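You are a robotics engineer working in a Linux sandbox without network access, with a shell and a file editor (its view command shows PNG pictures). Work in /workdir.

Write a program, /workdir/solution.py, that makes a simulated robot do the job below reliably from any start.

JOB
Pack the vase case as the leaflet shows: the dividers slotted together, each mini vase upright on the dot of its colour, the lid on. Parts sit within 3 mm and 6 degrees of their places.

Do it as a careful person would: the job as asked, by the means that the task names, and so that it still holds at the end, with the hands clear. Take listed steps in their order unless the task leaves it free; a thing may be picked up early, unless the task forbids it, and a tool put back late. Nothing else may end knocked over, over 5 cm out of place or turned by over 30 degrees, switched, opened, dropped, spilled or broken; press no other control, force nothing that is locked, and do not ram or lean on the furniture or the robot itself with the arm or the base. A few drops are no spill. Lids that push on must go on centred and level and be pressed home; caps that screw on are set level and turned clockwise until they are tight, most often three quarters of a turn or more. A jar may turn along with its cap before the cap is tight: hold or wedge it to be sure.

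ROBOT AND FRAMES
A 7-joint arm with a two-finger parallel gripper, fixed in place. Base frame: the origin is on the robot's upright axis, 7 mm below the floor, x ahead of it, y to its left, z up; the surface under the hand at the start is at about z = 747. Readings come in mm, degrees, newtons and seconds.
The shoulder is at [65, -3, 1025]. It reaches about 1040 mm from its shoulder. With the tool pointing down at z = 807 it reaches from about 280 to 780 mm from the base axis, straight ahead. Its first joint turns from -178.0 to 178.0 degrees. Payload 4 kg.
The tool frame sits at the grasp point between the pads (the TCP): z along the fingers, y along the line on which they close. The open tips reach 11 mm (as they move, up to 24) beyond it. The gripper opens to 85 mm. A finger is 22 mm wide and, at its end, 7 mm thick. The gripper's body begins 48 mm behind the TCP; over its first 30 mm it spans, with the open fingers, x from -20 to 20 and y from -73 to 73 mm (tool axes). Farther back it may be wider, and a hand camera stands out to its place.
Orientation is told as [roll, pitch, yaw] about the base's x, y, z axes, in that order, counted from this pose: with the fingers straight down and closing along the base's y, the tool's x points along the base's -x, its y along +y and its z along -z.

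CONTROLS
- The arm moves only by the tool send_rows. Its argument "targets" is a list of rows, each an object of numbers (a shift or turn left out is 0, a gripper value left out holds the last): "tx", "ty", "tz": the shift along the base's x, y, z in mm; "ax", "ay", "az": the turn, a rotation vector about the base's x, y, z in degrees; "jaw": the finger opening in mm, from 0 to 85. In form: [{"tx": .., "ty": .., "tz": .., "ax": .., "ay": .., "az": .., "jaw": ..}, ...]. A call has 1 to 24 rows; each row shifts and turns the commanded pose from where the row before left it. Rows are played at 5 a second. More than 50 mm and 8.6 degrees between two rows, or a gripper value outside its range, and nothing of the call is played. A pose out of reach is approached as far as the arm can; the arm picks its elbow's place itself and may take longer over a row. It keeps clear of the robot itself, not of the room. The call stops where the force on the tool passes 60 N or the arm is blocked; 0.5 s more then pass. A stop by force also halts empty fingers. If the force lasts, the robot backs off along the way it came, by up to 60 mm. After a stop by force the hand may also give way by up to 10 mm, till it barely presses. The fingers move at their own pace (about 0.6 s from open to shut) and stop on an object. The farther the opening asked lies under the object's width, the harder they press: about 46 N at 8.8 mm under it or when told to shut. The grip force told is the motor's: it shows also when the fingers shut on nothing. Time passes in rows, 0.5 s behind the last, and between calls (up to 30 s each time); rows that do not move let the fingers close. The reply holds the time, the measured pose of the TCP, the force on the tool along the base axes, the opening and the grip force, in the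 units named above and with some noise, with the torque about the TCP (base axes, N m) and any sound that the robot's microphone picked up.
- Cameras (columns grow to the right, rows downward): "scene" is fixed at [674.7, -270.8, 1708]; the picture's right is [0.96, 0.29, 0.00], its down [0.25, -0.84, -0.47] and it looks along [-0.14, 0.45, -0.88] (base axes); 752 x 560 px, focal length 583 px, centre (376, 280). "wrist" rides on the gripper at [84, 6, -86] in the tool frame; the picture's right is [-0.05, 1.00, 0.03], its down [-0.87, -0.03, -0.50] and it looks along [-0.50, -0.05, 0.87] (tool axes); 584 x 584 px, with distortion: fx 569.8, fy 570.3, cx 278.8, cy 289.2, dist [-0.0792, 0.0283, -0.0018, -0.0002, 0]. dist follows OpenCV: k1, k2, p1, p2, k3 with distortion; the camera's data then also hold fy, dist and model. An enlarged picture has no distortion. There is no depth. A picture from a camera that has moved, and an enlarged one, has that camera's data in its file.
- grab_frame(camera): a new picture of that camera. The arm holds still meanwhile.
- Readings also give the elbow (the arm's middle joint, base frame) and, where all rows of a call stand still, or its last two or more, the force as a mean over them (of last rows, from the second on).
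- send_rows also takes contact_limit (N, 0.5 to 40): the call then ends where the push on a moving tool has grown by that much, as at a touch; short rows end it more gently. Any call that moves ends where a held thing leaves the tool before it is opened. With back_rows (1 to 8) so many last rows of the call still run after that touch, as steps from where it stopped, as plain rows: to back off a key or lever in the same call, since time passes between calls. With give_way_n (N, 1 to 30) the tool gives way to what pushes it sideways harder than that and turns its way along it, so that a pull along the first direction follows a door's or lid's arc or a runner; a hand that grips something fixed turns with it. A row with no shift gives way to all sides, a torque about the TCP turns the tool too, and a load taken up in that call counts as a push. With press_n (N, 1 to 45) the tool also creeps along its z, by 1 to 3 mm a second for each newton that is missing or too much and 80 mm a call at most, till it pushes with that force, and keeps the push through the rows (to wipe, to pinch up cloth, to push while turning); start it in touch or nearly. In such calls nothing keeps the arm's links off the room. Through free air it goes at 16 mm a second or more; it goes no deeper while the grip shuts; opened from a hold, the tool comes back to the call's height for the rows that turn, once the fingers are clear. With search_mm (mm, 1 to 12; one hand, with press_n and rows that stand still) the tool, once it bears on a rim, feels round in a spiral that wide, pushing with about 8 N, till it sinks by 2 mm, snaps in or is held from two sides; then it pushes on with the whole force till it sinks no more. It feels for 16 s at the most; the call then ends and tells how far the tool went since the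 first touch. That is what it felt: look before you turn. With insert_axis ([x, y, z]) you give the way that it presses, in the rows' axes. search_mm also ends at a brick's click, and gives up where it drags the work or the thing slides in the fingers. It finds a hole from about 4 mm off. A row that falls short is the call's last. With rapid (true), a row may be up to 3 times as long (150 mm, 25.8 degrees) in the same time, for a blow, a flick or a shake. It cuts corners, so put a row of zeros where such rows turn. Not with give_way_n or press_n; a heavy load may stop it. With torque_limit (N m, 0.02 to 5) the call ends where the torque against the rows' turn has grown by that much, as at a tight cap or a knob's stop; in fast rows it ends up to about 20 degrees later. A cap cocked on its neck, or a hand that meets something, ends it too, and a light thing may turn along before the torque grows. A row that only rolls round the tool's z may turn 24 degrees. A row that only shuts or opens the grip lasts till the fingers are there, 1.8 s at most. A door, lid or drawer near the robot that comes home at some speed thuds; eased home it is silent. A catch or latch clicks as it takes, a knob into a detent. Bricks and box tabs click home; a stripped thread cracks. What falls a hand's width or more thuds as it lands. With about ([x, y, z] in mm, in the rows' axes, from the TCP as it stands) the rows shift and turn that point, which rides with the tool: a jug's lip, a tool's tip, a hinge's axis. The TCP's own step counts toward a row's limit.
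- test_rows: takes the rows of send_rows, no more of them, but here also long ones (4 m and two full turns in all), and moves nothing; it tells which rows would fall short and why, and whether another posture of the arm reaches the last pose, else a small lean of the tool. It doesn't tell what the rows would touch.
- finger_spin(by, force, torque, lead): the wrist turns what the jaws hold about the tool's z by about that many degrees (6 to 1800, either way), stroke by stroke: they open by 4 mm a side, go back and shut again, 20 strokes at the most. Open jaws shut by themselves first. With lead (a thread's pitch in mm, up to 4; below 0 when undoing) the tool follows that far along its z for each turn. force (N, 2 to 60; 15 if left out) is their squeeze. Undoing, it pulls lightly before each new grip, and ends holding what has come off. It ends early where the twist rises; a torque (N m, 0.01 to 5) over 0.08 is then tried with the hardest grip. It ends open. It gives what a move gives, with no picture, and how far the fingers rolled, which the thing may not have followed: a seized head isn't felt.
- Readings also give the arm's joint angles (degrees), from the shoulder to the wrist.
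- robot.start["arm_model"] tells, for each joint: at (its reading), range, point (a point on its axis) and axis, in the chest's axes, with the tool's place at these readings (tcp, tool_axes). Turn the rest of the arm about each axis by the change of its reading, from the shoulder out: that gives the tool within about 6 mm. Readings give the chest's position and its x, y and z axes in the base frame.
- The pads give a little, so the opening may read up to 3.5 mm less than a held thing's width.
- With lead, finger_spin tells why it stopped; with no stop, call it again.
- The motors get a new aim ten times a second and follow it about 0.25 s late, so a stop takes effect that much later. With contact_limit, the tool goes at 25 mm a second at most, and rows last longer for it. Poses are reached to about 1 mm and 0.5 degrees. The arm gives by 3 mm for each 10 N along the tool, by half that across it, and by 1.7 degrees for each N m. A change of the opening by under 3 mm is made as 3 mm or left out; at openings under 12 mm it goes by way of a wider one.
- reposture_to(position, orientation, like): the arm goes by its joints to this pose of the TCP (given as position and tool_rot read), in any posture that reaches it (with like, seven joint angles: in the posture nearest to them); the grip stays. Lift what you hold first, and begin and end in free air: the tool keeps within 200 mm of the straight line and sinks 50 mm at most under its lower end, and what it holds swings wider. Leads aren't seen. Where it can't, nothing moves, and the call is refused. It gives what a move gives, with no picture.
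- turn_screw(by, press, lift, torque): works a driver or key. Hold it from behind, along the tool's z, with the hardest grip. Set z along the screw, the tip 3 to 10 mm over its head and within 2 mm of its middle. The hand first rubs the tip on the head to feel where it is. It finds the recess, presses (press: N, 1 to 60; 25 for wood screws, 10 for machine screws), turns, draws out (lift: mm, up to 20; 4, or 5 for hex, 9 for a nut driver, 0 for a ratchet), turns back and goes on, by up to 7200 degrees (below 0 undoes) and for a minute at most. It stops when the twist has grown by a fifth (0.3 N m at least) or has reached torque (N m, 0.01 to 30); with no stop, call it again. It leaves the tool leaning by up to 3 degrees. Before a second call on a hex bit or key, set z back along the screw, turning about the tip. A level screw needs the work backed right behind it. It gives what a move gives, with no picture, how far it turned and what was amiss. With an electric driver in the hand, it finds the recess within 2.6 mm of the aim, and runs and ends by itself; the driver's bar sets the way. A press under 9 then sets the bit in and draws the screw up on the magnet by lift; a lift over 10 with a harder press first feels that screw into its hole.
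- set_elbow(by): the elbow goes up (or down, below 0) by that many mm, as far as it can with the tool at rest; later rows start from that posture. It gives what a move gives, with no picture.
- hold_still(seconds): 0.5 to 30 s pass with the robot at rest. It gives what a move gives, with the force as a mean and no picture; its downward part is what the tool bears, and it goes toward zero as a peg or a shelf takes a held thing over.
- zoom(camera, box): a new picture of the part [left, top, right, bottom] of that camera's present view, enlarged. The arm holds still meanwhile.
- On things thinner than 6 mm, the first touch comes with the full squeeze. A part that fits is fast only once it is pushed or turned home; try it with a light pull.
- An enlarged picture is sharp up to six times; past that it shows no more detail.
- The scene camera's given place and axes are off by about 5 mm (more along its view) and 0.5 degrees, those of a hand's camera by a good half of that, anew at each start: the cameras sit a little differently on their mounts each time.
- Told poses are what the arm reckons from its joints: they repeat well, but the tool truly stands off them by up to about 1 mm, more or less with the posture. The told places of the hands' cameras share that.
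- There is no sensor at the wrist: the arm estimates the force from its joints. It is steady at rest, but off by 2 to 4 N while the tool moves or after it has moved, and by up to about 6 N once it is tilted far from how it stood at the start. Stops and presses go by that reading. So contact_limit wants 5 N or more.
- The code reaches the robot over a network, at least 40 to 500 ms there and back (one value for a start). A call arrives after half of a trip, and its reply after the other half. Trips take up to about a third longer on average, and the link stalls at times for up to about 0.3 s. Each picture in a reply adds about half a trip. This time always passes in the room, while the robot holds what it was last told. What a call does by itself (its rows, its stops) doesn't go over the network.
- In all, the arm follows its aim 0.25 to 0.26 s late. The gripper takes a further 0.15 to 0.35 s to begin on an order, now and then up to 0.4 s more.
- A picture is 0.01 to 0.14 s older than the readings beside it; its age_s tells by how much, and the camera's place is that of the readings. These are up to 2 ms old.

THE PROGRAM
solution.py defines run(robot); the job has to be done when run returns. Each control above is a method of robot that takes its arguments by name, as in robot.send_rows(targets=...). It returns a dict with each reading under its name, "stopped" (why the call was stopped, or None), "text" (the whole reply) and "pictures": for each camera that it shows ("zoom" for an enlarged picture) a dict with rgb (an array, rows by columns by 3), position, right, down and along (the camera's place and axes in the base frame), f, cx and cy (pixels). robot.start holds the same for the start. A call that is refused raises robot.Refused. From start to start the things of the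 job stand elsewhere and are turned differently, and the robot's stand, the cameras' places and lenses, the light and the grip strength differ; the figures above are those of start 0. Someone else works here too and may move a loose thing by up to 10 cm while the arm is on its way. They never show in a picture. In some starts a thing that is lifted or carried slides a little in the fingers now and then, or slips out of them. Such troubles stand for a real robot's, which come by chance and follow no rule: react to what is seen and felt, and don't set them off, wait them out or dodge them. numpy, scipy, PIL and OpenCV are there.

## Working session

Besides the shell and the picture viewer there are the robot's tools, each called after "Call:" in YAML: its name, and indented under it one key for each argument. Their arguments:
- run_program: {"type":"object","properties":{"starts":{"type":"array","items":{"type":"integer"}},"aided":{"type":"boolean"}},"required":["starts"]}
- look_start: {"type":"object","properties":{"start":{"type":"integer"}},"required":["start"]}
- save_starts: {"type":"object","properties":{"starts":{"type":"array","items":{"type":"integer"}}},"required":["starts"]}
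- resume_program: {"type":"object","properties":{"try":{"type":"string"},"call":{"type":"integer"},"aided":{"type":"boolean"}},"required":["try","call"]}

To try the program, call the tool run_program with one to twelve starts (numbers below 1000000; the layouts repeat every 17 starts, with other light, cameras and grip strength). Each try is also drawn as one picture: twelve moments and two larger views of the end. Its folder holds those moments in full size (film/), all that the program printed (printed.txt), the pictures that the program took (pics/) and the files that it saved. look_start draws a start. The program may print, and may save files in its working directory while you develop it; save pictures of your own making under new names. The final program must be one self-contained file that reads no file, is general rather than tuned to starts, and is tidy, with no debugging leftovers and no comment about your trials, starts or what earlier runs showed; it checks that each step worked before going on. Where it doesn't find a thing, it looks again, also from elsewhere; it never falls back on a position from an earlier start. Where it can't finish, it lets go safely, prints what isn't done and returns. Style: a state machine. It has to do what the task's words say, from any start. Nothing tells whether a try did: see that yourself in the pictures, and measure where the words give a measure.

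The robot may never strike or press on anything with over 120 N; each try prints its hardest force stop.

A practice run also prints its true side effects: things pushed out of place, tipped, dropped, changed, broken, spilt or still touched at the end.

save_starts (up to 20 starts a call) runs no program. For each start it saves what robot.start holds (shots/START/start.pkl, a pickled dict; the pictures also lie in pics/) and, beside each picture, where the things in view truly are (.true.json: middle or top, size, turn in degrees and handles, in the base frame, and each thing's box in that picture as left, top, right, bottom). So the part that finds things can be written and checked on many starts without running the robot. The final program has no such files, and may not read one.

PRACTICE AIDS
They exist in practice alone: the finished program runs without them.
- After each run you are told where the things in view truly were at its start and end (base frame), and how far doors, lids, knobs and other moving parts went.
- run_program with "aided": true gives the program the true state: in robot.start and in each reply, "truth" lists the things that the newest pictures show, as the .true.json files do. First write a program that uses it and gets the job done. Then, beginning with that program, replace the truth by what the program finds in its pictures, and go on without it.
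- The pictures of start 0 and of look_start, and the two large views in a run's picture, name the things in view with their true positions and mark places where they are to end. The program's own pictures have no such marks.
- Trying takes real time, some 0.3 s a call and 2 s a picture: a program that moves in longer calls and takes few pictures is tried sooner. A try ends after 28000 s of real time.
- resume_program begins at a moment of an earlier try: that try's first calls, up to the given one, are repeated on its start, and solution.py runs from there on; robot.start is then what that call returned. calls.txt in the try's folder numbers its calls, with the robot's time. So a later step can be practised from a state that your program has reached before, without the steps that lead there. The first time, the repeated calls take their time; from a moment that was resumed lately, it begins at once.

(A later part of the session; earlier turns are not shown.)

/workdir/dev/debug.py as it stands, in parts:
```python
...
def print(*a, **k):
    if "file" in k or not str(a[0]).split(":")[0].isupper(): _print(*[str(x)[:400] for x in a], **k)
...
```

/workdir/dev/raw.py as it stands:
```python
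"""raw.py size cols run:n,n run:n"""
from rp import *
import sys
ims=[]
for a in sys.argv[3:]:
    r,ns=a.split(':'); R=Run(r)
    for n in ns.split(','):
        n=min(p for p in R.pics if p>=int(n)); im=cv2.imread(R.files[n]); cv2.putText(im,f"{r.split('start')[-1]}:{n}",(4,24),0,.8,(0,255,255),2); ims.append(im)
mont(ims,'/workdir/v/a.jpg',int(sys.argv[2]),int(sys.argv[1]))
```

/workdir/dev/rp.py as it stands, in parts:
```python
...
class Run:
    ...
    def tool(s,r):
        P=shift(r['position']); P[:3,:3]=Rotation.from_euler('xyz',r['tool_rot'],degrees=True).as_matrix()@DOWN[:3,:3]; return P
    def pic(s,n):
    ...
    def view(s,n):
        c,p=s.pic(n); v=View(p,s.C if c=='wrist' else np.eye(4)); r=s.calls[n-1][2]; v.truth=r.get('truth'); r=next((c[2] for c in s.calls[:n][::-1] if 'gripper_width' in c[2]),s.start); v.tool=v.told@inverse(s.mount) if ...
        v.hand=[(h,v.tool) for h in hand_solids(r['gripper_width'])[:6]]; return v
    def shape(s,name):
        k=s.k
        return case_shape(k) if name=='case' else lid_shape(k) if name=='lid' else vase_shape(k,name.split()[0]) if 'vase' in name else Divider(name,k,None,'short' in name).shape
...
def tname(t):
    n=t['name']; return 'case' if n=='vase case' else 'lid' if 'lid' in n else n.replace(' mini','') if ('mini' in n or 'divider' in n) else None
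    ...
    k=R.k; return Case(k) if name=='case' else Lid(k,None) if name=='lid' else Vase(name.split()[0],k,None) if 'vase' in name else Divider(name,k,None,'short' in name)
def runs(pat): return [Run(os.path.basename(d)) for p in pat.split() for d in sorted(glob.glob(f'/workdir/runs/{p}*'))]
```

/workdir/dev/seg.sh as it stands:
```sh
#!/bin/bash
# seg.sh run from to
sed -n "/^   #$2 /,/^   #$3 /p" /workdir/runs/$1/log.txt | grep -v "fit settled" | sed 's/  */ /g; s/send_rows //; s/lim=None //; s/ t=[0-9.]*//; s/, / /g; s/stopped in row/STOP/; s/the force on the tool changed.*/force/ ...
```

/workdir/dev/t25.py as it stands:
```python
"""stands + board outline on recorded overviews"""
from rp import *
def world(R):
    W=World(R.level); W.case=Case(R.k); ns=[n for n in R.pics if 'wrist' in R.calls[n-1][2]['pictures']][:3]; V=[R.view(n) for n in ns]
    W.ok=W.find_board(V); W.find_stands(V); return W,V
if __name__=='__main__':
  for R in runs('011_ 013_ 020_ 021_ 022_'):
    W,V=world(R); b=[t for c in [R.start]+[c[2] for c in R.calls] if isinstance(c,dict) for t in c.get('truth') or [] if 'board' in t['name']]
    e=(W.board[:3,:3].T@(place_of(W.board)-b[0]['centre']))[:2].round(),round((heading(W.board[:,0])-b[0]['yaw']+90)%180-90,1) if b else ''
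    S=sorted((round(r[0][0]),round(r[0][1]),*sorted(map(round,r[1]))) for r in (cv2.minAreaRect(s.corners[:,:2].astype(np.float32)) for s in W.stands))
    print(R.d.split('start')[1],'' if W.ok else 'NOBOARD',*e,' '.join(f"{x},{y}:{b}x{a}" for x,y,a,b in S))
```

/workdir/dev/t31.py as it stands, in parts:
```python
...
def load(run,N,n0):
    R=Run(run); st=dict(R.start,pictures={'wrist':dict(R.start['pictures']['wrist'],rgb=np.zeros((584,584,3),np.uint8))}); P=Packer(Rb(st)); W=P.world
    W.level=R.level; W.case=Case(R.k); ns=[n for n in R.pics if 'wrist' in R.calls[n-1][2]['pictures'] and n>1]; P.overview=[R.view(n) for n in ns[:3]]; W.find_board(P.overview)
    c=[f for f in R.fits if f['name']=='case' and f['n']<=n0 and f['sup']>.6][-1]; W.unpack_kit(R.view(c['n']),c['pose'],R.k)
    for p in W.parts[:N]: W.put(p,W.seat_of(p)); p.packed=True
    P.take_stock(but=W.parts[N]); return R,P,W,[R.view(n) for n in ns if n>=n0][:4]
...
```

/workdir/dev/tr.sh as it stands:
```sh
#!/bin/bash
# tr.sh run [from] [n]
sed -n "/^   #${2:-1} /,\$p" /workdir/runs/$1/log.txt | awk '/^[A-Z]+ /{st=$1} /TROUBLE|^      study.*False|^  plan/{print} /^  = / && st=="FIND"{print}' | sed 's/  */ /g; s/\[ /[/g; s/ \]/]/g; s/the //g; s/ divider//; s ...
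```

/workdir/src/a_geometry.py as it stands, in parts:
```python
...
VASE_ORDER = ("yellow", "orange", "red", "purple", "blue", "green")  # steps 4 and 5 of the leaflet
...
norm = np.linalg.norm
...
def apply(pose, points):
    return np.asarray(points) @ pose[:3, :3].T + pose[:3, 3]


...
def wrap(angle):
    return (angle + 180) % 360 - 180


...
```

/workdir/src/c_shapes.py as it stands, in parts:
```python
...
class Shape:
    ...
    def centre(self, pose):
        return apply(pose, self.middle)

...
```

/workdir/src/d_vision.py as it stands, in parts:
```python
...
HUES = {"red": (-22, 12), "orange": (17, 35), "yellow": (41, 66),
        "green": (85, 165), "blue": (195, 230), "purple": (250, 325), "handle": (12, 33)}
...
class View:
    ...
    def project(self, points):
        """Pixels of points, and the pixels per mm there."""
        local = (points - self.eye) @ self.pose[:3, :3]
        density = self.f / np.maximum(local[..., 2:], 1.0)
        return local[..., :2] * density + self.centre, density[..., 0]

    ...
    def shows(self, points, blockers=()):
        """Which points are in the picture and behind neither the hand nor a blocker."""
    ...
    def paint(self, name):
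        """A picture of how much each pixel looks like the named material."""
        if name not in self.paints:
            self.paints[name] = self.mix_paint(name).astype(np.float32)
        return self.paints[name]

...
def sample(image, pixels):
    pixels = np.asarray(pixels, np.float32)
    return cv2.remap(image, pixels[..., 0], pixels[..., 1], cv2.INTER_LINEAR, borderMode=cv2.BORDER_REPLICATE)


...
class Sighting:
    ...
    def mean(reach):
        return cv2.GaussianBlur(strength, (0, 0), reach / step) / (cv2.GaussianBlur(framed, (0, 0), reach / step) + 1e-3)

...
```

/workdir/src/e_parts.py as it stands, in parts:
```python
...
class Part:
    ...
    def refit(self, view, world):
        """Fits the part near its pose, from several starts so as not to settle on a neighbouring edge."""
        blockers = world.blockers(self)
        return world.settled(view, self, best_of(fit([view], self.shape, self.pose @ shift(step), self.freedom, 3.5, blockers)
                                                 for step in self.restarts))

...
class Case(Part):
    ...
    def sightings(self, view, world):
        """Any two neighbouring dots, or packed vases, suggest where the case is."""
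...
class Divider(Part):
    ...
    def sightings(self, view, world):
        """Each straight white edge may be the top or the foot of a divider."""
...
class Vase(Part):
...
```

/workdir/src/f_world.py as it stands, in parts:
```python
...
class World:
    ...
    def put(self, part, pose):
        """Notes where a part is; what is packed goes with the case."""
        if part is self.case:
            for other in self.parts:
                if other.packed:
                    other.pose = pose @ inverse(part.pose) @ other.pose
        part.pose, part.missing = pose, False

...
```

Call:
run_program:
  starts: [141,142,143,145]
  aided: true

```text
start 141: the program ran to its end; ended at 1441 s after 549 calls; force stops 0; side effects: none; picture: runs/035_start141/film.png
truly, at the start (base frame, mm): vase case middle [528.0, 266.0, 757.0], turned -146.0 degrees; long divider middle [609.0, 371.0, 755.0], turned 128.0 degrees; short divider middle [429.0, 487.0, 755.0], turned 134.0 degrees; short divider middle [464.0, 512.0, 755.0], turned 132.0 degrees; red mini vase middle [689.0, 249.0, 767.0], turned 34.0 degrees; orange mini vase middle [501.0, 65.0, 763.0], turned -61.0 degrees; yellow mini vase middle [829.0, 121.0, 767.0], turned -114.0 degrees; green mini vase middle [375.0, 302.0, 767.0], turned 96.0 degrees; blue mini vase middle [651.0, -24.0, 767.0], turned 94.0 degrees; purple mini vase middle [776.0, 176.0, 767.0], turned -144.0 degrees; clear case lid middle [259.0, 478.0, 772.0], turned -12.0 degrees; blue project board middle [532.0, 293.0, 740.0], turned -46.0 degrees; vase case leaflet middle [667.0, 582.0, 865.0], turned -42.0 degrees
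truly, at the end (base frame, mm): vase case middle [525.0, 208.0, 757.0], turned -146.0 degrees; long divider middle [525.0, 208.0, 761.0], turned -146.0 degrees; short divider middle [157.0, 472.0, 742.0], turned 78.0 degrees; short divider middle [464.0, 512.0, 755.0], turned 132.0 degrees; red mini vase middle [689.0, 249.0, 767.0], turned 34.0 degrees; orange mini vase middle [501.0, 65.0, 763.0], turned -61.0 degrees; yellow mini vase middle [829.0, 121.0, 767.0], turned -114.0 degrees; green mini vase middle [206.0, 466.0, 806.0], turned 20.0 degrees; blue mini vase middle [651.0, -24.0, 767.0], turned 94.0 degrees; purple mini vase middle [776.0, 176.0, 767.0], turned -144.0 degrees; clear case lid middle [259.0, 478.0, 772.0], turned -12.0 degrees; blue project board middle [532.0, 293.0, 740.0], turned -46.0 degrees; vase case leaflet middle [667.0, 582.0, 865.0], turned -42.0 degrees
Not done: first short divider, second short divider, yellow vase, orange vase, red vase, purple vase, blue vase, green vase, lid

start 142: the program ran to its end; ended at 675 s after 359 calls; force stops 0; side effects: none; picture: runs/035_start142/film.png
truly, at the start (base frame, mm): vase case middle [521.0, 270.0, 770.0], turned 145.0 degrees; long divider middle [529.0, 438.0, 768.0], turned 143.0 degrees; short divider middle [371.0, 542.0, 768.0], turned 140.0 degrees; short divider middle [408.0, 569.0, 768.0], turned 149.0 degrees; red mini vase middle [709.0, 331.0, 781.0], turned -152.0 degrees; orange mini vase middle [694.0, -9.0, 781.0], turned 14.0 degrees; yellow mini vase middle [682.0, 80.0, 781.0], turned -100.0 degrees; green mini vase middle [577.0, 111.0, 781.0], turned 155.0 degrees; blue mini vase middle [753.0, 243.0, 781.0], turned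 -91.0 degrees; purple mini vase middle [416.0, 221.0, 781.0], turned 125.0 degrees; clear case lid middle [297.0, 438.0, 785.0], turned -15.0 degrees; blue project board middle [494.0, 358.0, 753.0], turned -40.0 degrees
truly, at the end (base frame, mm): vase case middle [520.0, 270.0, 770.0], turned 145.0 degrees; long divider middle [521.0, 270.0, 774.0], turned 145.0 degrees; short divider middle [501.0, 284.0, 774.0], turned -125.0 degrees; short divider middle [541.0, 255.0, 774.0], turned -127.0 degrees; red mini vase middle [547.0, 221.0, 786.0], turned -36.0 degrees; orange mini vase middle [506.0, 248.0, 786.0], turned 55.0 degrees; yellow mini vase middle [465.0, 277.0, 786.0], turned -125.0 degrees; green mini vase middle [576.0, 261.0, 786.0], turned 145.0 degrees; blue mini vase middle [535.0, 290.0, 786.0], turned 144.0 degrees; purple mini vase middle [494.0, 319.0, 786.0], turned 56.0 degrees; clear case lid middle [521.0, 270.0, 808.0], turned -35.0 degrees; blue project board middle [494.0, 358.0, 753.0], turned -40.0 degrees; vase case leaflet middle [684.0, 616.0, 878.0], turned -49.0 degrees

start 143: the program ran to its end; ended at 1255 s after 412 calls; force stops 0; side effects: none; picture: runs/035_start143/film.png
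truly, at the start (base frame, mm): vase case middle [485.0, 255.0, 764.0], turned 120.0 degrees; long divider middle [623.0, 379.0, 762.0], turned 133.0 degrees; short divider middle [436.0, 485.0, 762.0], turned 134.0 degrees; short divider middle [487.0, 505.0, 762.0], turned 134.0 degrees; red mini vase middle [870.0, 127.0, 775.0], turned 86.0 degrees; orange mini vase middle [736.0, 235.0, 775.0], turned -45.0 degrees; yellow mini vase middle [542.0, 101.0, 775.0], turned -174.0 degrees; green mini vase middle [717.0, -65.0, 775.0], turned 113.0 degrees; blue mini vase middle [661.0, -2.0, 775.0], turned 2.0 degrees; purple mini vase middle [798.0, 46.0, 775.0], turned 115.0 degrees; clear case lid middle [347.0, 447.0, 779.0], turned -48.0 degrees; blue project board middle [553.0, 288.0, 747.0], turned -48.0 degrees
truly, at the end (base frame, mm): vase case middle [484.0, 255.0, 764.0], turned 121.0 degrees; long divider middle [484.0, 255.0, 768.0], turned -59.0 degrees; short divider middle [471.0, 277.0, 768.0], turned -149.0 degrees; short divider middle [597.0, 280.0, 748.0], turned 122.0 degrees; red mini vase middle [870.0, 127.0, 775.0], turned 86.0 degrees; orange mini vase middle [736.0, 235.0, 775.0], turned -45.0 degrees; yellow mini vase middle [542.0, 100.0, 775.0], turned -174.0 degrees; green mini vase middle [717.0, -65.0, 775.0], turned 113.0 degrees; blue mini vase middle [661.0, -3.0, 775.0], turned 2.0 degrees; purple mini vase middle [798.0, 46.0, 775.0], turned 115.0 degrees; clear case lid middle [296.0, 493.0, 779.0], turned -48.0 degrees; blue project board middle [553.0, 288.0, 747.0], turned -48.0 degrees; vase case leaflet middle [782.0, 498.0, 871.0], turned -43.0 degrees
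Not done: second short divider, yellow vase, orange vase, red vase, purple vase, blue vase, green vase, lid

start 145: the program ran to its end; ended at 3601 s after 1640 calls; force stops 0; side effects: case blue was dropped, not set down; picture: runs/035_start145/film.png
truly, at the start (base frame, mm): vase case middle [470.0, 264.0, 776.0], turned -131.0 degrees; long divider middle [605.0, 354.0, 774.0], turned 132.0 degrees; short divider middle [449.0, 503.0, 774.0], turned 130.0 degrees; short divider middle [489.0, 517.0, 774.0], turned 142.0 degrees; red mini vase middle [628.0, 145.0, 787.0], turned -21.0 degrees; orange mini vase middle [734.0, -47.0, 787.0], turned 121.0 degrees; yellow mini vase middle [601.0, -9.0, 787.0], turned 150.0 degrees; green mini vase middle [641.0, 77.0, 787.0], turned -7.0 degrees; blue mini vase middle [795.0, 113.0, 787.0], turned 100.0 degrees; purple mini vase middle [712.0, 301.0, 787.0], turned 20.0 degrees; clear case lid middle [333.0, 376.0, 791.0], turned -97.0 degrees; blue project board middle [540.0, 295.0, 758.0], turned -50.0 degrees
truly, at the end (base frame, mm): vase case middle [470.0, 264.0, 776.0], turned -131.0 degrees; long divider middle [470.0, 265.0, 780.0], turned -132.0 degrees; short divider middle [488.0, 284.0, 780.0], turned 139.0 degrees; short divider middle [453.0, 245.0, 780.0], turned -42.0 degrees; red mini vase middle [523.0, 287.0, 793.0], turned -41.0 degrees; orange mini vase middle [488.0, 247.0, 793.0], turned 136.0 degrees; yellow mini vase middle [455.0, 209.0, 793.0], turned 139.0 degrees; green mini vase middle [484.0, 321.0, 793.0], turned -41.0 degrees; blue mini vase middle [450.0, 277.0, 793.0], turned -23.0 degrees; purple mini vase middle [418.0, 245.0, 793.0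], turned -41.0 degrees; clear case lid middle [375.0, 327.0, 818.0], turned -106.0 degrees
Not done: lid
```

```bash
cd /workdir && python dev/summ.py 035 | grep -v slides | cut -c1-420
```

```text
035_start141 NOT DONE   #25 calibrate:views of case do not agree; #90 carry:DROP first short 0.58; #260 find:first short is not to be seen x4; #431 find:first short is not clear to see x3; #535 push:first short cannot be pushed to an edge x2
035_start142 lid   #81 carry:DROP second short 0.81; #90 check:second short does not sit right; #272 carry:DROP blue 0.98; #312 carry:DROP lid 0.97; #324 check:lid does not sit right
035_start143 NOT DONE   #38 carry:DROP long 0.97; #47 check:long does not sit right; #67 push:long cannot be pushed to an edge x5; #185 carry:DROP second short 0.36; #253 push:held thing left tool; commanded pose x5
035_start145 lid   #37 carry:DROP long 0.02; #80 carry:DROP first short 0.05; #133 push:held thing left tool; commanded pose; #251 carry:DROP second short 0.95; #260 check:second short does not sit right; #332 grasp:out of reach x2; #398 find:yellow is not clear to see x12
```

```bash
cd /workdir && dev/tr.sh 035_start141 80 26; echo; dev/tr.sh 035_start143 30 26; echo;  dev/tr.sh 035_start145 30 100 | grep -v "^ plan" | uniq | cut -c1-80
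```

```text
 plan [-25 0 38] pitch 0 w 2 bank 0 True [504 193 746]
 #90 carry: DROP first 0
 = first [453 306 741] ERR [0 -1 -0] yaw 0 lean 90/90
 = first [419 296 741] ERR [0 -0 -0] yaw 0 lean 90/90
 = first [362 279 741] ERR [0 -0 -0] yaw 0 lean 90/90
 = first [352 276 741] ERR [0 -0 -0] yaw 0 lean 90/90
 plan [41 -18 14] pitch 90 w 28 bank 0 False [170 458 785]
 study first False 0
 study first False 1
 study first False 0
 study first False 0
 #260 find: first is not to be seen
 = first [170 458 785] ERR [21 -25 43] yaw -45 lean 89/90
 study first False 0
 #296 find: first is not to be seen
 = first [170 458 785] ERR [21 -25 43] yaw -45 lean 89/90
 study first False 0
 #332 find: first is not to be seen
 = first [170 458 785] ERR [21 -25 43] yaw -45 lean 89/90
 study first False 0
 study first False 1
 study first False 0
 study first False 0
 #401 find: first is not to be seen
 = first [170 458 785] ERR [21 -25 43] yaw -45 lean 89/90
 study first False 0

 plan [12 -0 39] pitch 0 w 2 bank 0 True [485 255 752]
 #38 carry: DROP long 0
 #47 check: long does not sit right
 = long [479 253 783] ERR [0 1 0] yaw 0 lean 179/0
 #67 push: long cannot be pushed to an edge
 study long False 0
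 = long [482 247 783] ERR [3 -4 0] yaw 0 lean 179/0
 #80 push: long cannot be pushed to an edge
 = long [479 252 782] ERR [0 0 -0] yaw 0 lean 179/0
 #91 push: long cannot be pushed to an edge
 = long [479 253 783] ERR [0 1 0] yaw 0 lean 179/0
 #110 push: long cannot be pushed to an edge
 = long [478 252 782] ERR [-0 0 -0] yaw 0 lean 179/0
 #121 push: long cannot be pushed to an edge
 = long [479 252 752] ERR [0 0 -0] yaw 0 lean 0/0
 plan [-12 0 39] pitch 0 w 2 bank 0 True [485 255 752]
 = first [436 484 746] ERR [0 -0 -0] yaw -0 lean 0/0
 plan [25 -0 39] pitch 0 w 2 bank 0 True [471 277 752]
 = second [487 505 746] ERR [0 0 -0] yaw 0 lean 0/0
 plan [-25 0 39] pitch 0 w 2 bank 0 True [497 233 752]
 #185 carry: DROP second 0
 = second [539 398 747] ERR [0 0 -0] yaw -0 lean 90/90
 = second [538 398 747] ERR [0 0 -0] yaw -0 lean 90/90
 = second [525 399 747] ERR [0 -0 -0] yaw -0 lean 90/90
 = second [533 403 747] ERR [0 0 -0] yaw -0 lean 90/90
 #253 push: stopped in row 5: held thing left tool; commanded pose

 #37 carry: DROP long 0
 = long [598 350 758] ERR [-0 0 -0] yaw -0 lean 0/0
 = first [489 517 758] ERR [0 0 -0] yaw 0 lean 0/0
 #80 carry: DROP first 0
 = first [484 497 759] ERR [-0 -0 0] yaw 0 lean 69/73
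 = first [481 494 759] ERR [0 0 -0] yaw -0 lean 90/90
 = first [372 603 759] ERR [0 0 -0] yaw 0 lean 90/90
 #133 push: stopped in row 5: held thing left tool; commanded pose
 = first [358 621 759] ERR [0 -0 -0] yaw 0 lean 90/90
 = first [337 654 759] ERR [-0 0 -0] yaw -0 lean 90/90
 = first [285 300 806] ERR [0 0 -0] yaw 0 lean 91/90
 = second [449 502 758] ERR [0 -0 -0] yaw 0 lean 0/0
 #251 carry: DROP second 0
 #260 check: second does not sit right
 = second [486 280 796] ERR [0 -0 0] yaw -0 lean 106/103
 = second [272 322 808] ERR [0 0 1] yaw -0 lean 95/90
 #332 grasp: out of reach
 = second [271 322 808] ERR [0 0 1] yaw -0 lean 95/90
 #345 grasp: out of reach
 = second [272 322 808] ERR [0 0 1] yaw -0 lean 94/90
 #398 find: yellow vase is not clear to see
 = yellow vase [191 828 805] ERR [-407 836 -9] yaw -19 lean 176/0
 study yellow vase False 0
 #430 find: yellow vase is not clear to see
 = yellow vase [867 247 768] ERR [288 270 -8] yaw 34 lean 69/0
 study yellow vase False 0
 #490 find: yellow vase is not clear to see
 = yellow vase [192 829 805] ERR [-406 836 -9] yaw -19 lean 176/0
 study yellow vase False 0
 #514 find: yellow vase is not clear to see
 = yellow vase [192 829 805] ERR [-407 836 -9] yaw -19 lean 176/0
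 study yellow vase False 0
 #538 find: yellow vase is not clear to see
 = yellow vase [190 826 806] ERR [-409 834 -8] yaw -19 lean 176/0
 study yellow vase False 0
 study yellow vase False 1
 #602 find: yellow vase is not clear to see
 = yellow vase [867 247 769] ERR [288 270 -7] yaw 34 lean 69/0
 study yellow vase False 0
 #634 find: yellow vase is not clear to see
 = yellow vase [867 248 768] ERR [288 271 -8] yaw 35 lean 69/0
 study yellow vase False 0
 #666 find: yellow vase is not clear to see
 = yellow vase [867 247 768] ERR [288 270 -8] yaw 32 lean 69/0
 study yellow vase False 0
 study yellow vase False 1
 #732 find: yellow vase is not clear to see
 = yellow vase [867 247 768] ERR [288 271 -8] yaw 35 lean 69/0
 study yellow vase False 0
 #766 find: yellow vase is not clear to see
 = yellow vase [867 248 769] ERR [288 271 -8] yaw 35 lean 69/0
 study yellow vase False 0
 #792 find: yellow vase is not clear to see
 = yellow vase [756 413 778] ERR [152 449 -11] yaw 7 lean 95/0
 study yellow vase False 0
 #850 find: yellow vase is not clear to see
 = yellow vase [756 412 778] ERR [152 449 -10] yaw 11 lean 94/0
 study yellow vase False 0
 = yellow vase [601 -8 758] ERR [0 0 -0] yaw -0 lean 0/0
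 = orange vase [734 -46 758] ERR [0 0 -0] yaw 0 lean 0/0
 #911 carry: DROP orange vase 0
 = red vase [628 144 758] ERR [0 -0 -0] yaw -0 lean 0/0
 = purple vase [711 300 758] ERR [-0 -0 -0] yaw 0 lean 0/0
 = blue vase [794 113 758] ERR [-0 0 -0] yaw -0 lean 0/0
 #972 carry: DROP blue vase 1
 #984 check: blue vase does not sit right
 = blue vase [449 284 764] ERR [0 -0 -0] yaw -0 lean 0/0
 = green vase [640 76 758] ERR [-0 -0 -0] yaw 0 lean 0/0
 = lid [332 375 758] ERR [-0 -0 -0] yaw -0 lean 0/0
 #1049 carry: DROP lid 0
 study lid False 0
 #1087 find: lid is not to be seen
```

```bash
cd /workdir && dev/seg.sh 035_start141 176 200 140 | grep -v "review\|sits" | tail -32; cd dev; python raw.py 400 4 035_start141:104,150,160,183,196,204 035_start145:1060,1064
```

```text
CARRY first short divider cpu 94
 #184 n=16 p=[143.6 424.2 839.6] r=[0.1 -0.2 -147.3] F=[-0.9 -0.5 1.6] w=28.9 3.7N 
 #185 pic 56
 fit refit_held white sup 0.42 shown 0.71 n 97 d [ 0. 0. -0.03] [ 0. -0.02 0. ]
 load first est [0. 0. 0.] [0. 0. 0.] sup 0.42 true [-0.65 -0.8 -3.83] 92 /89.9 KEPT
 = first short divider [171.17 458.82 821.13] ERR [ 0.98 -0.34 -3.83] yaw -0.3 lean 89.9/92
 = case [525.05 207.11 740.28] ERR [ 0.06 -0.89 -0.33] yaw -0.2 lean 0.0/0
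SEAT first short divider cpu 94
 #186 n=3 p=[143.9 424.2 835.1] r=[0.2 -0.1 -147.3] F=[-0.9 -0.2 1.9] w=28.9 3.4N 
 #187 n=22 lim=6.0 p=[143.6 424.1 804.3] r=[0.2 -0.1 -147.3] F=[-0.2 0.7 0.6] w=28.9 3.1N 
 seated [0.33 0.05 0.36] [ 0.2 0.05 -0.1 ]
RELEASE first short divider cpu 94
 #188 n=1 p=[143.6 424.3 804.3] r=[0.1 -0.1 -147.3] F=[-0.2 0.6 0.2] w=28.9 3.5N 
 #189 n=1 p=[143.5 424.3 805.4] r=[0.1 -0.1 -147.3] F=[-0.3 0.6 0.3] w=35.1 0.0N 
 #190 n=7 p=[143.5 424.3 855.0] r=[0.1 -0.1 -147.3] F=[-1.4 0.5 -0.3] w=35.1 0.1N 
CHECK first short divider cpu 94
 #191 n=15 p=[550.8 211.7 991.9] r=[1.3 0.8 -154.7] F=[-0.6 0.5 -0.5] w=35.5 0.1N 
 #192 pic 57
 locate case sup 0.97 shown 0.98 d [-0.3 0.2 0.2] [ 0. 0. -0.]
 = first short divider [170.57 458.5 785.88] ERR [ 21.37 -25.65 43.93] yaw -45.3 lean 89.8/90
 = case [524.73 207.14 740.51] ERR [-0.26 -0.86 -0.1 ] yaw -0.2 lean 0.0/0
CHOOSE first short divider cpu 94
FIND first short divider cpu 94
 #193 n=1 p=[550.6 211.9 991.9] r=[1.3 0.9 -154.7] F=[-0.5 0.5 -0.5] w=35.1 0.1N 
 #194 pic 58
 locate case sup 0.96 shown 0.98 d [ 0.1 0. -0. ] [-0. -0. 0.]
 #195 n=14 p=[320.9 538.4 1137.0] r=[1.7 8.7 -114.1] F=[-0.9 -0.6 -1.0] w=35.1 0.1N 
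 #196 pic 59
 #197 n=12 p=[552.8 297.6 1137.5] r=[1.8 8.9 -147.0] F=[0.4 -0.8 0.1] w=35.1 0.0N 
 #198 pic 60
 #199 n=11 p=[708.6 52.0 1133.7] r=[2.1 18.8 -173.4] F=[0.2 0.4 -0.4] w=35.1 0.0N 
 #200 pic 61
```

View /workdir/v/a.jpg

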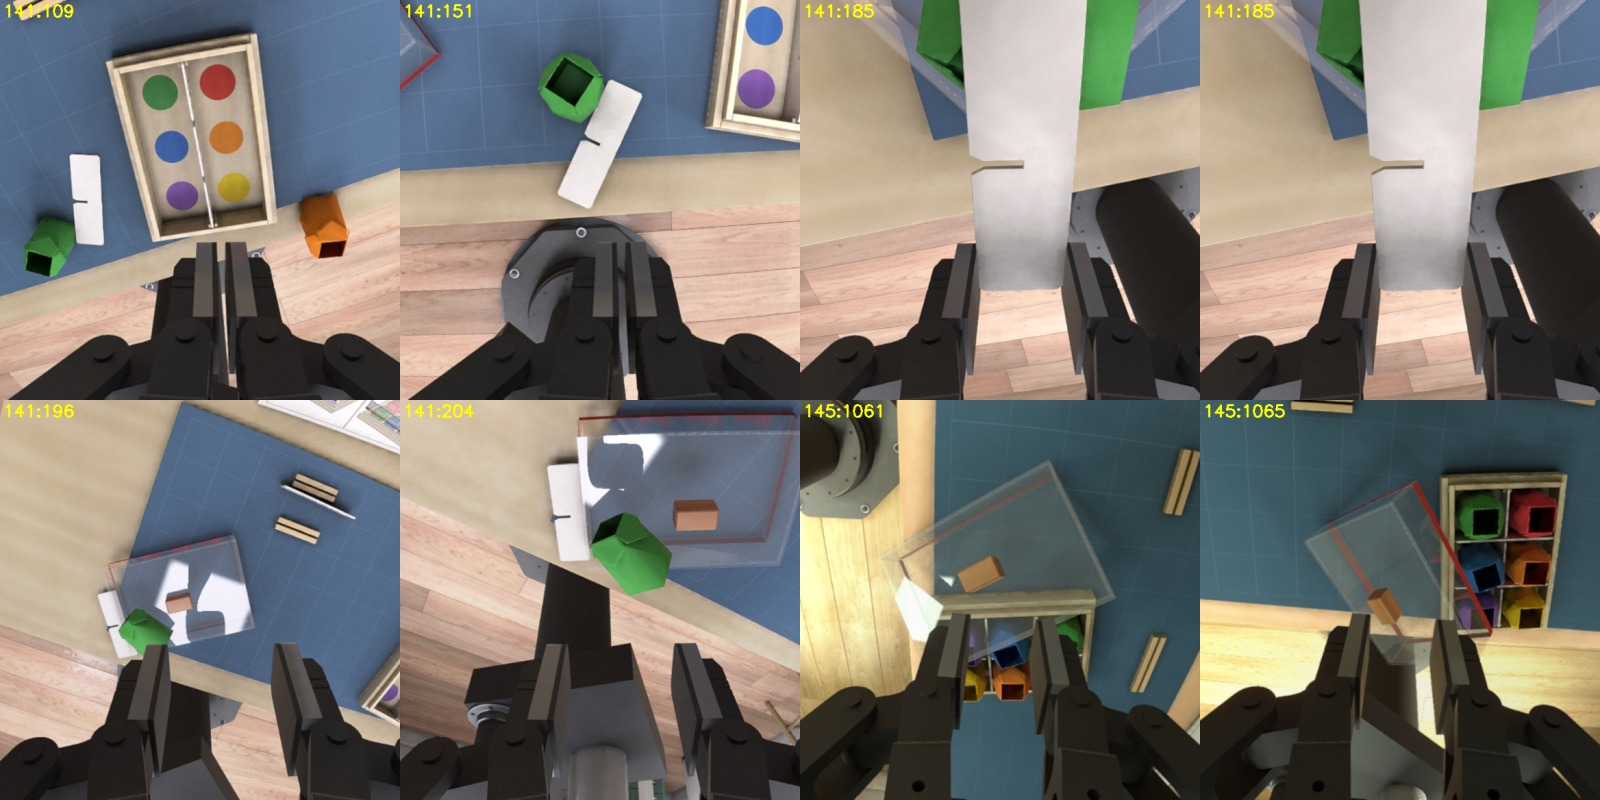

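```bash
cd /workdir && grep -n "yellow" runs/035_start145/log.txt | head -24 | sed 's/  */ /g' | cut -c1-100; sed -n '/^HUES/,/^GAMMA/p;/def mix_paint/,/^def sample/p;/^def spots/,$p' src/d_vision.py; cd dev; python raw.py 400 4 035_start145:7,390,394,790
```

```text
38: discover yellow sup 0.91 shown 0.15 d [-0.2 -0. -0.1] [-0.4 0.5 0.4]
39: discover yellow sup 0.62 shown 0.32 d [4.7 0.6 0.2] [-1.2 -0.5 -3.4]
40: discover yellow sup 0.48 shown 0.36 d [-3.4 -0.8 -0.7] [0.4 1.6 2. ]
41: discover yellow sup 0.55 shown 0.29 d [ 3.3 -0.3 -0.3] [ 0.2 0.1 -0.5]
42: discover yellow sup 0.45 shown 0.24 d [ 0. 0.3 -0. ] [ 0.5 -0.4 -0.4]
43: discover yellow sup 0.95 shown 0.22 d [-0.1 -0.1 -0.1] [-1.5 0.8 -0.1]
44: discover yellow sup 0.95 shown 0.22 d [-0.2 0. 0.1] [0.3 1.4 0.1]
45: discover yellow sup 0.64 shown 0.17 d [ 0. -5.8 0.1] [-0.8 -0.4 0.1]
46: discover yellow sup 0.71 shown 0.15 d [ 0.1 -4. 0.1] [-0.9 -0.2 0.6]
47: discover yellow sup 0.52 shown 1.00 d [-1.1 0.7 1.9] [-0.3 0.2 -0.2]
48: discover yellow sup 0.52 shown 1.00 d [-1.2 0.9 1.8] [0.1 0.3 0.2]
49: discover yellow sup 0.71 shown 0.15 d [-0.1 -4.1 0. ] [ 0.4 0. -0.4]
50: discover yellow sup 0.77 shown 0.32 d [-11. 3.7 1.4] [ 5.8 15.9 -1.5]
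51: discover yellow sup 0.91 shown 1.00 d [0.3 0.4 1.9] [-0.2 0. -0.2]
244: locate yellow sup 0.00 shown 0.00 d [-0.1 0.1 0.1] [-0. -0. 0.]
245: discover yellow sup 0.55 shown 0.16 d [3.7 0.3 2.7] [-2.6 -1. -0.2]
246: discover yellow sup 0.58 shown 0.26 d [0.2 7.4 0. ] [ 0.7 -0.6 -0.1]
247: discover yellow sup 0.38 shown 0.57 d [ 0.1 3.5 -2.8] [ 9.2 3.1 15.1]
248: discover yellow sup 0.49 shown 0.42 d [-0.2 0. 1.5] [-0.3 -0.6 -0.1]
249: discover yellow sup 0.47 shown 0.44 d [-1.5 1.6 -0.6] [-0.5 1.6 -2.2]
250: locate yellow sup 0.95 shown 0.24 d [0.6 0.5 0.1] [-0. -0. 1.4]
251: discover yellow sup 0.95 shown 0.24 d [-0.1 0.1 0.1] [ 0.6 2. -0.1]
252: discover yellow sup 0.95 shown 0.24 d [-0.1 0.1 0.1] [ 0.6 2. -0.1]
253: discover yellow sup 0.62 shown 0.37 d [-1.3 -1.3 -1.3] [-1.9 1.2 -2.9]
HUES = {"red": (-22, 12), "orange": (17, 35), "yellow": (41, 66),
        "green": (85, 165), "blue": (195, 230), "purple": (250, 325), "handle": (12, 33)}

GAMMA = 1.4  # with this contrast a blurred edge stays in its place
    def mix_paint(self, name):
        hue, saturation, value = self.hsv.transpose(2, 0, 1)
        if name in HUES:
            low, high = HUES[name]
            beyond = np.abs(wrap(hue - (low + high) / 2)) - (high - low) / 2
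            return np.clip(1 - beyond / 6, 0, 1) * saturation * np.clip(value / 0.12, 0, 1)
        if name == "dot":
            return np.maximum(saturation, 1.6 * sum(self.paint(colour) for colour in ("green", "blue", "purple")))
        if name == "white":
            return (1 - saturation) * np.clip((value - 0.1) / 0.3, 0, 1) + 0.25 * value
        if name == "wood":
            return np.clip((self.rgb[..., 0] - self.rgb[..., 2]) / 0.04, 0, 1) * np.clip((0.7 - saturation) / 0.1, 0, 1)
        if name == "band":
            return cv2.cvtColor(self.rgb, cv2.COLOR_RGB2Lab)[..., 1] / 40
        if name == "haze":
            return 2.5 * self.rgb.min(axis=2)
        return {"dark": -0.3, "light": 0.5}[name] * np.log(value + 0.05)


def sample(image, pixels):
def spots(view, paint, z, radius, count):
    """Where, at height z, the view shows round patches of a paint; the clearest first."""
    step = 3.0
    corners = view.on_level(box((0, view.size[0]), (0, view.size[1]), (0,))[:, :2], z)
    low, high = (np.clip(extreme(corners, axis=0), view.eye - 500, view.eye + 500) for extreme in (np.min, np.max))
    grid = np.stack(np.meshgrid(np.arange(low[0], high[0] + step, step), np.arange(low[1], high[1] + step, step), z),
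                    axis=-1)[:, :, 0]
    pixels = view.project(grid)[0]
    framed = view.frames(pixels).astype(np.float32)
    strength = sample(view.paint(paint), pixels) ** 2 * framed

    def mean(reach):
        return cv2.GaussianBlur(strength, (0, 0), reach / step) / (cv2.GaussianBlur(framed, (0, 0), reach / step) + 1e-3)

    contrast = (mean(0.6 * radius) - 1.2 * mean(1.6 * radius)) * framed
    peaks = (contrast == ndimage.maximum_filter(contrast, round(2 * radius / step))) & (contrast > 0.012)
    return grid[peaks][np.argsort(-contrast[peaks])][:count]


def lump(views, paint, middle, radius):
    """Where, near a point, all views show a lump of a paint."""
    step = 5.0
    across, up = np.arange(-150, 151, step), np.arange(-40, 91, step)
    grid = middle + np.stack(np.meshgrid(across, across, up), axis=-1)
    pixels = [view.project(grid.reshape(len(across), -1, 3))[0] for view in views]
    seen = np.sort([sample(view.paint(paint), at) * view.frames(at) for view, at in zip(views, pixels)], axis=0)
    strength = (seen[:2] ** 2).sum(axis=0).reshape(grid.shape[:3])
    near, far = (ndimage.gaussian_filter(strength, reach * radius / step) for reach in (0.6, np.array([1.6, 1.6, 0.6])))
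    return grid.reshape(-1, 3)[(near - 1.2 * far).argmax()]
```

View /workdir/v/a.jpg

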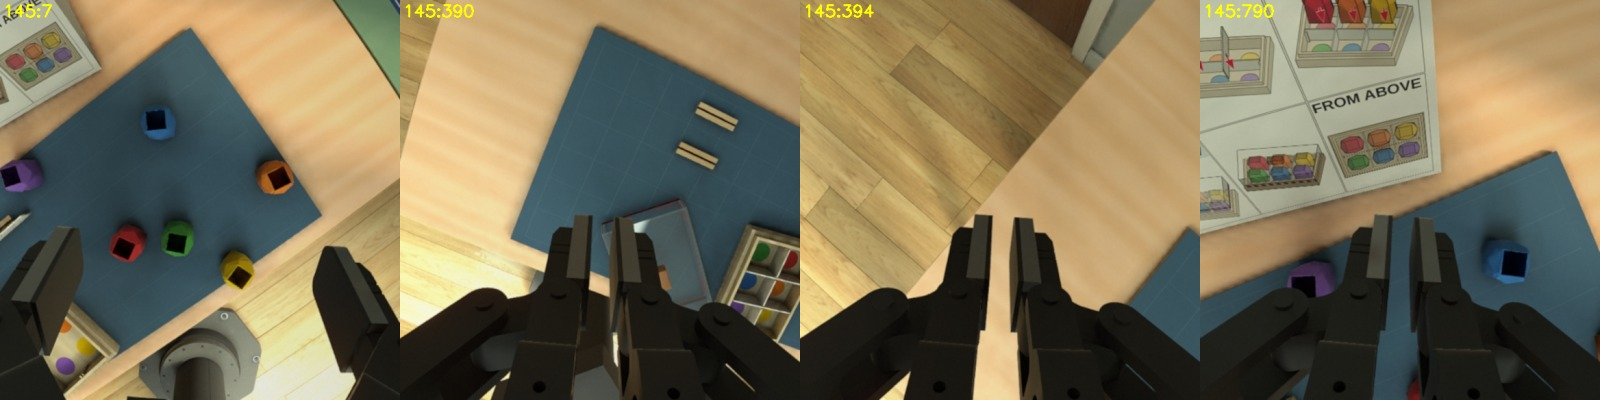

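```bash
cd /workdir/dev && cat > t32.py <<'E'
"""true and false vase sightings in overview pictures: support and paint"""
from t25 import *
from multiprocessing import Pool
import sys
def feats(v,p,s):
    pts=apply(s.pose,p.shape.middle+.75*(p.shape.skin-p.shape.middle)); pts=pts[v.shows(pts)]
    a=sample(v.paint(p.colour),v.project(pts)[0][None])[0] if len(pts) else np.zeros(1)
    return np.median(a),np.percentile(a,20)
def one(d):
    R=Run(d); W,V=world(R); out=[]
    if d=='035_start145': V+=[R.view(n) for n in R.pics if 110<n<800 and R.calls[n-1][2]['pictures']['wrist']['position'][2]>1150][:24]
    for v in V:
        for c in VASE_ORDER:
            p=Vase(c,R.k,None); T=[t for t in v.truth or [] if tname(t)==p.name]
            for s in p.sightings(v,W)[:4]:
                if s.support<.45: continue
                W.put(p,s.pose); s=p.refit(v,W)
                if s.support>.6 and s.shown>.45:
                    e=norm(p.shape.centre(s.pose)-T[0]['centre']) if T else 999
                    out.append((d,c,e,s.support,s.shown,*feats(v,p,s)))
                    if e<8 and s.support>.7: break
    return out
if __name__=='__main__':
    ds=[os.path.basename(d) for p in '011_ 020_ 021_ 022_start1?? 027_start140 035_'.split() for d in sorted(glob.glob(f'/workdir/runs/{p}*'))]
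    with Pool(2) as P: O=sum(P.map(one,ds,1),[])
    pickle.dump(O,open('/tmp/t32.pkl','wb'))
    for c in VASE_ORDER:
        T=np.array([o[2:] for o in O if o[1]==c and o[2]<8 and o[3]>.7]); F=[o for o in O if o[1]==c and o[2]>40]
        print(c,len(T),'sup',np.percentile(T[:,1],[0,5,50]).round(2),'paint',np.percentile(T[:,3],[0,5,50]).round(2),'| false',len(F),[(round(float(o[3]),2),round(float(o[5]),2)) for o in sorted(F,key=lambda o:-o[3])[:9]])
E
time timeout 570 python t32.py
```

```text
yellow 42 sup [0.84 0.89 0.98] paint [0.25 0.63 0.85] | false 12 [(0.86, 0.37), (0.86, 0.37), (0.74, 0.25), (0.73, 0.25), (0.73, 0.25), (0.72, 0.25), (0.71, 0.25), (0.65, 0.37), (0.65, 0.25)]
orange 52 sup [0.72 0.89 0.98] paint [0.18 0.72 0.8 ] | false 16 [(0.75, 0.55), (0.73, 0.99), (0.69, 0.98), (0.68, 0.32), (0.67, 0.04), (0.67, 0.04), (0.66, 0.08), (0.65, 0.32), (0.64, 0.5)]
red 53 sup [0.72 0.89 0.99] paint [0.59 0.69 0.75] | false 6 [(0.65, 0.0), (0.65, 0.0), (0.64, 0.0), (0.64, 0.0), (0.64, 0.0), (0.64, 0.0)]
purple 56 sup [0.89 0.91 0.97] paint [0.41 0.42 0.45] | false 1 [(0.61, 0.09)]
blue 48 sup [0.85 0.89 0.94] paint [0.58 0.59 0.66] | false 2 [(0.63, 0.39), (0.63, 0.28)]
green 54 sup [0.91 0.91 0.97] paint [0.46 0.48 0.55] | false 3 [(0.64, 0.54), (0.64, 0.0), (0.64, 0.5)]
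real	2m51.618s
user	4m38.246s
sys	0m1.634s
```

```bash
cd /workdir/dev && python - <<'E'
import pickle
O=pickle.load(open('/tmp/t32.pkl','rb'))
for o in O:
    if o[2]<8 and o[3]>.7 and o[1] in('yellow','orange') and o[5]<.66: print(o[:2],[round(float(x),2) for x in o[2:]])
E
cat > t33.py <<'E'
"""hue and saturation of the held vases"""
from rp import *
import sys
H=collections.defaultdict(list)
for R in runs(sys.argv[1]):
    seen=set()
    for f in R.fits:
        if f['who']=='follow' and 'vase' in f['name'] and f['sup']>.88 and f['shown']>.9 and (f['name'],f['n']>30) not in seen:
            seen.add((f['name'],f['n']>30)); v=R.view(f['n']); sh=R.shape(f['name']); pts=apply(f['pose'],sh.middle+.8*(sh.skin-sh.middle)); px=v.project(pts)[0].round().astype(int).clip(0,583)
            h=v.hsv[px[:,1],px[:,0]]; h=h[h[:,2]>np.percentile(h[:,2],30)]; c=f['name'].split()[0]; m=np.mean(HUES[c])
            H[c].append((round(float(np.median(wrap(h[:,0]-m))+m)),R.d.split('start')[1]))
for c in VASE_ORDER: a=sorted(H[c]); print(c,HUES[c],len(a),a[:2],a[len(a)//2][0],a[-2:])
E
python t33.py '011_ 020_ 021_ 022_ 027_ 035_'; sed -n '/^class View/,/def eye/p' ../src/d_vision.py
```

```text
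('011_start13', 'yellow') [0.95, 0.96, 1.0, 0.61, 0.0]
('011_start2', 'yellow') [1.14, 1.0, 1.0, 0.25, 0.11]
('011_start7', 'orange') [1.06, 0.96, 1.0, 0.18, 0.0]
('021_start13', 'yellow') [0.9, 0.96, 1.0, 0.62, 0.0]
class View:
    """A picture without distortion, and the place that it was taken from."""

    def __init__(self, picture, correction=np.eye(4)):
        self.told = shift(picture["position"])
        axes = np.column_stack([picture["right"], picture["down"], picture["along"]])
        self.told[:3, :3] = Rotation.from_matrix(axes).as_matrix()
        self.pose = self.told @ correction
        self.f = picture["f"]
        self.centre = np.array([picture["cx"], picture["cy"]]) - 0.5
        self.hand = []  # (solid, pose) of whatever rides in front of the lens
        rgb = picture["rgb"]
        self.size = np.array(rgb.shape[1::-1])
        if "dist" in picture:
            lens = np.array([[self.f, 0, self.centre[0]], [0, picture["fy"], self.centre[1]], [0, 0, 1]])
            ideal = lens.copy()
            ideal[1, 1] = self.f
            maps = cv2.initUndistortRectifyMap(lens, np.asarray(picture["dist"], float), None, ideal,
                                               self.size.tolist(), cv2.CV_32FC1)
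            rgb = cv2.remap(rgb, *maps, cv2.INTER_CUBIC, borderMode=cv2.BORDER_REPLICATE)
        self.rgb = cv2.GaussianBlur(rgb.astype(np.float32) / 255, (0, 0), 0.7)
        self.hsv = cv2.cvtColor(self.rgb, cv2.COLOR_RGB2HSV)
        self.paints = {}

    @property
    def eye(self):
numpy/_core/fromnumeric.py:3860: RuntimeWarning: Mean of empty slice.
  return _methods._mean(a, axis=axis, dtype=dtype,
numpy/_core/_methods.py:144: RuntimeWarning: invalid value encountered in scalar divide
  ret = ret.dtype.type(ret / rcount)
Traceback (most recent call last):
  File "/workdir/dev/t33.py", line 11, in <module>
    H[c].append((round(float(np.median(wrap(h[:,0]-m))+m)),R.d.split('start')[1]))
                 ~~~~~^^^^^^^^^^^^^^^^^^^^^^^^^^^^^^^^^^^^
ValueError: cannot convert float NaN to integer
```

```bash
cd /workdir/dev && sed -i 's/h=h\[h\[:,2\]>np.percentile/h=h[h[:,2]>=np.percentile/' t33.py && python t33.py '011_ 020_ 021_ 022_ 027_ 035_' 2>&1 | tail -7; python raw.py 500 2 011_start2:7 011_start7:7
```

```text
yellow (41, 66) 58 [(-84, '107'), (-8, '141')] 47 [(215, '14'), (219, '2')]
orange (17, 35) 50 [(-146, '131'), (-145, '131')] 28 [(194, '145'), (203, '114')]
red (-22, 12) 54 [(-156, '143'), (-154, '133')] 1 [(78, '5'), (79, '105')]
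purple (250, 325) 56 [(198, '7'), (203, '143')] 279 [(420, '10'), (439, '105')]
blue (195, 230) 54 [(33, '8'), (34, '0')] 216 [(390, '8'), (391, '8')]
green (85, 165) 56 [(20, '2'), (21, '104')] 116 [(218, '13'), (219, '13')]
```

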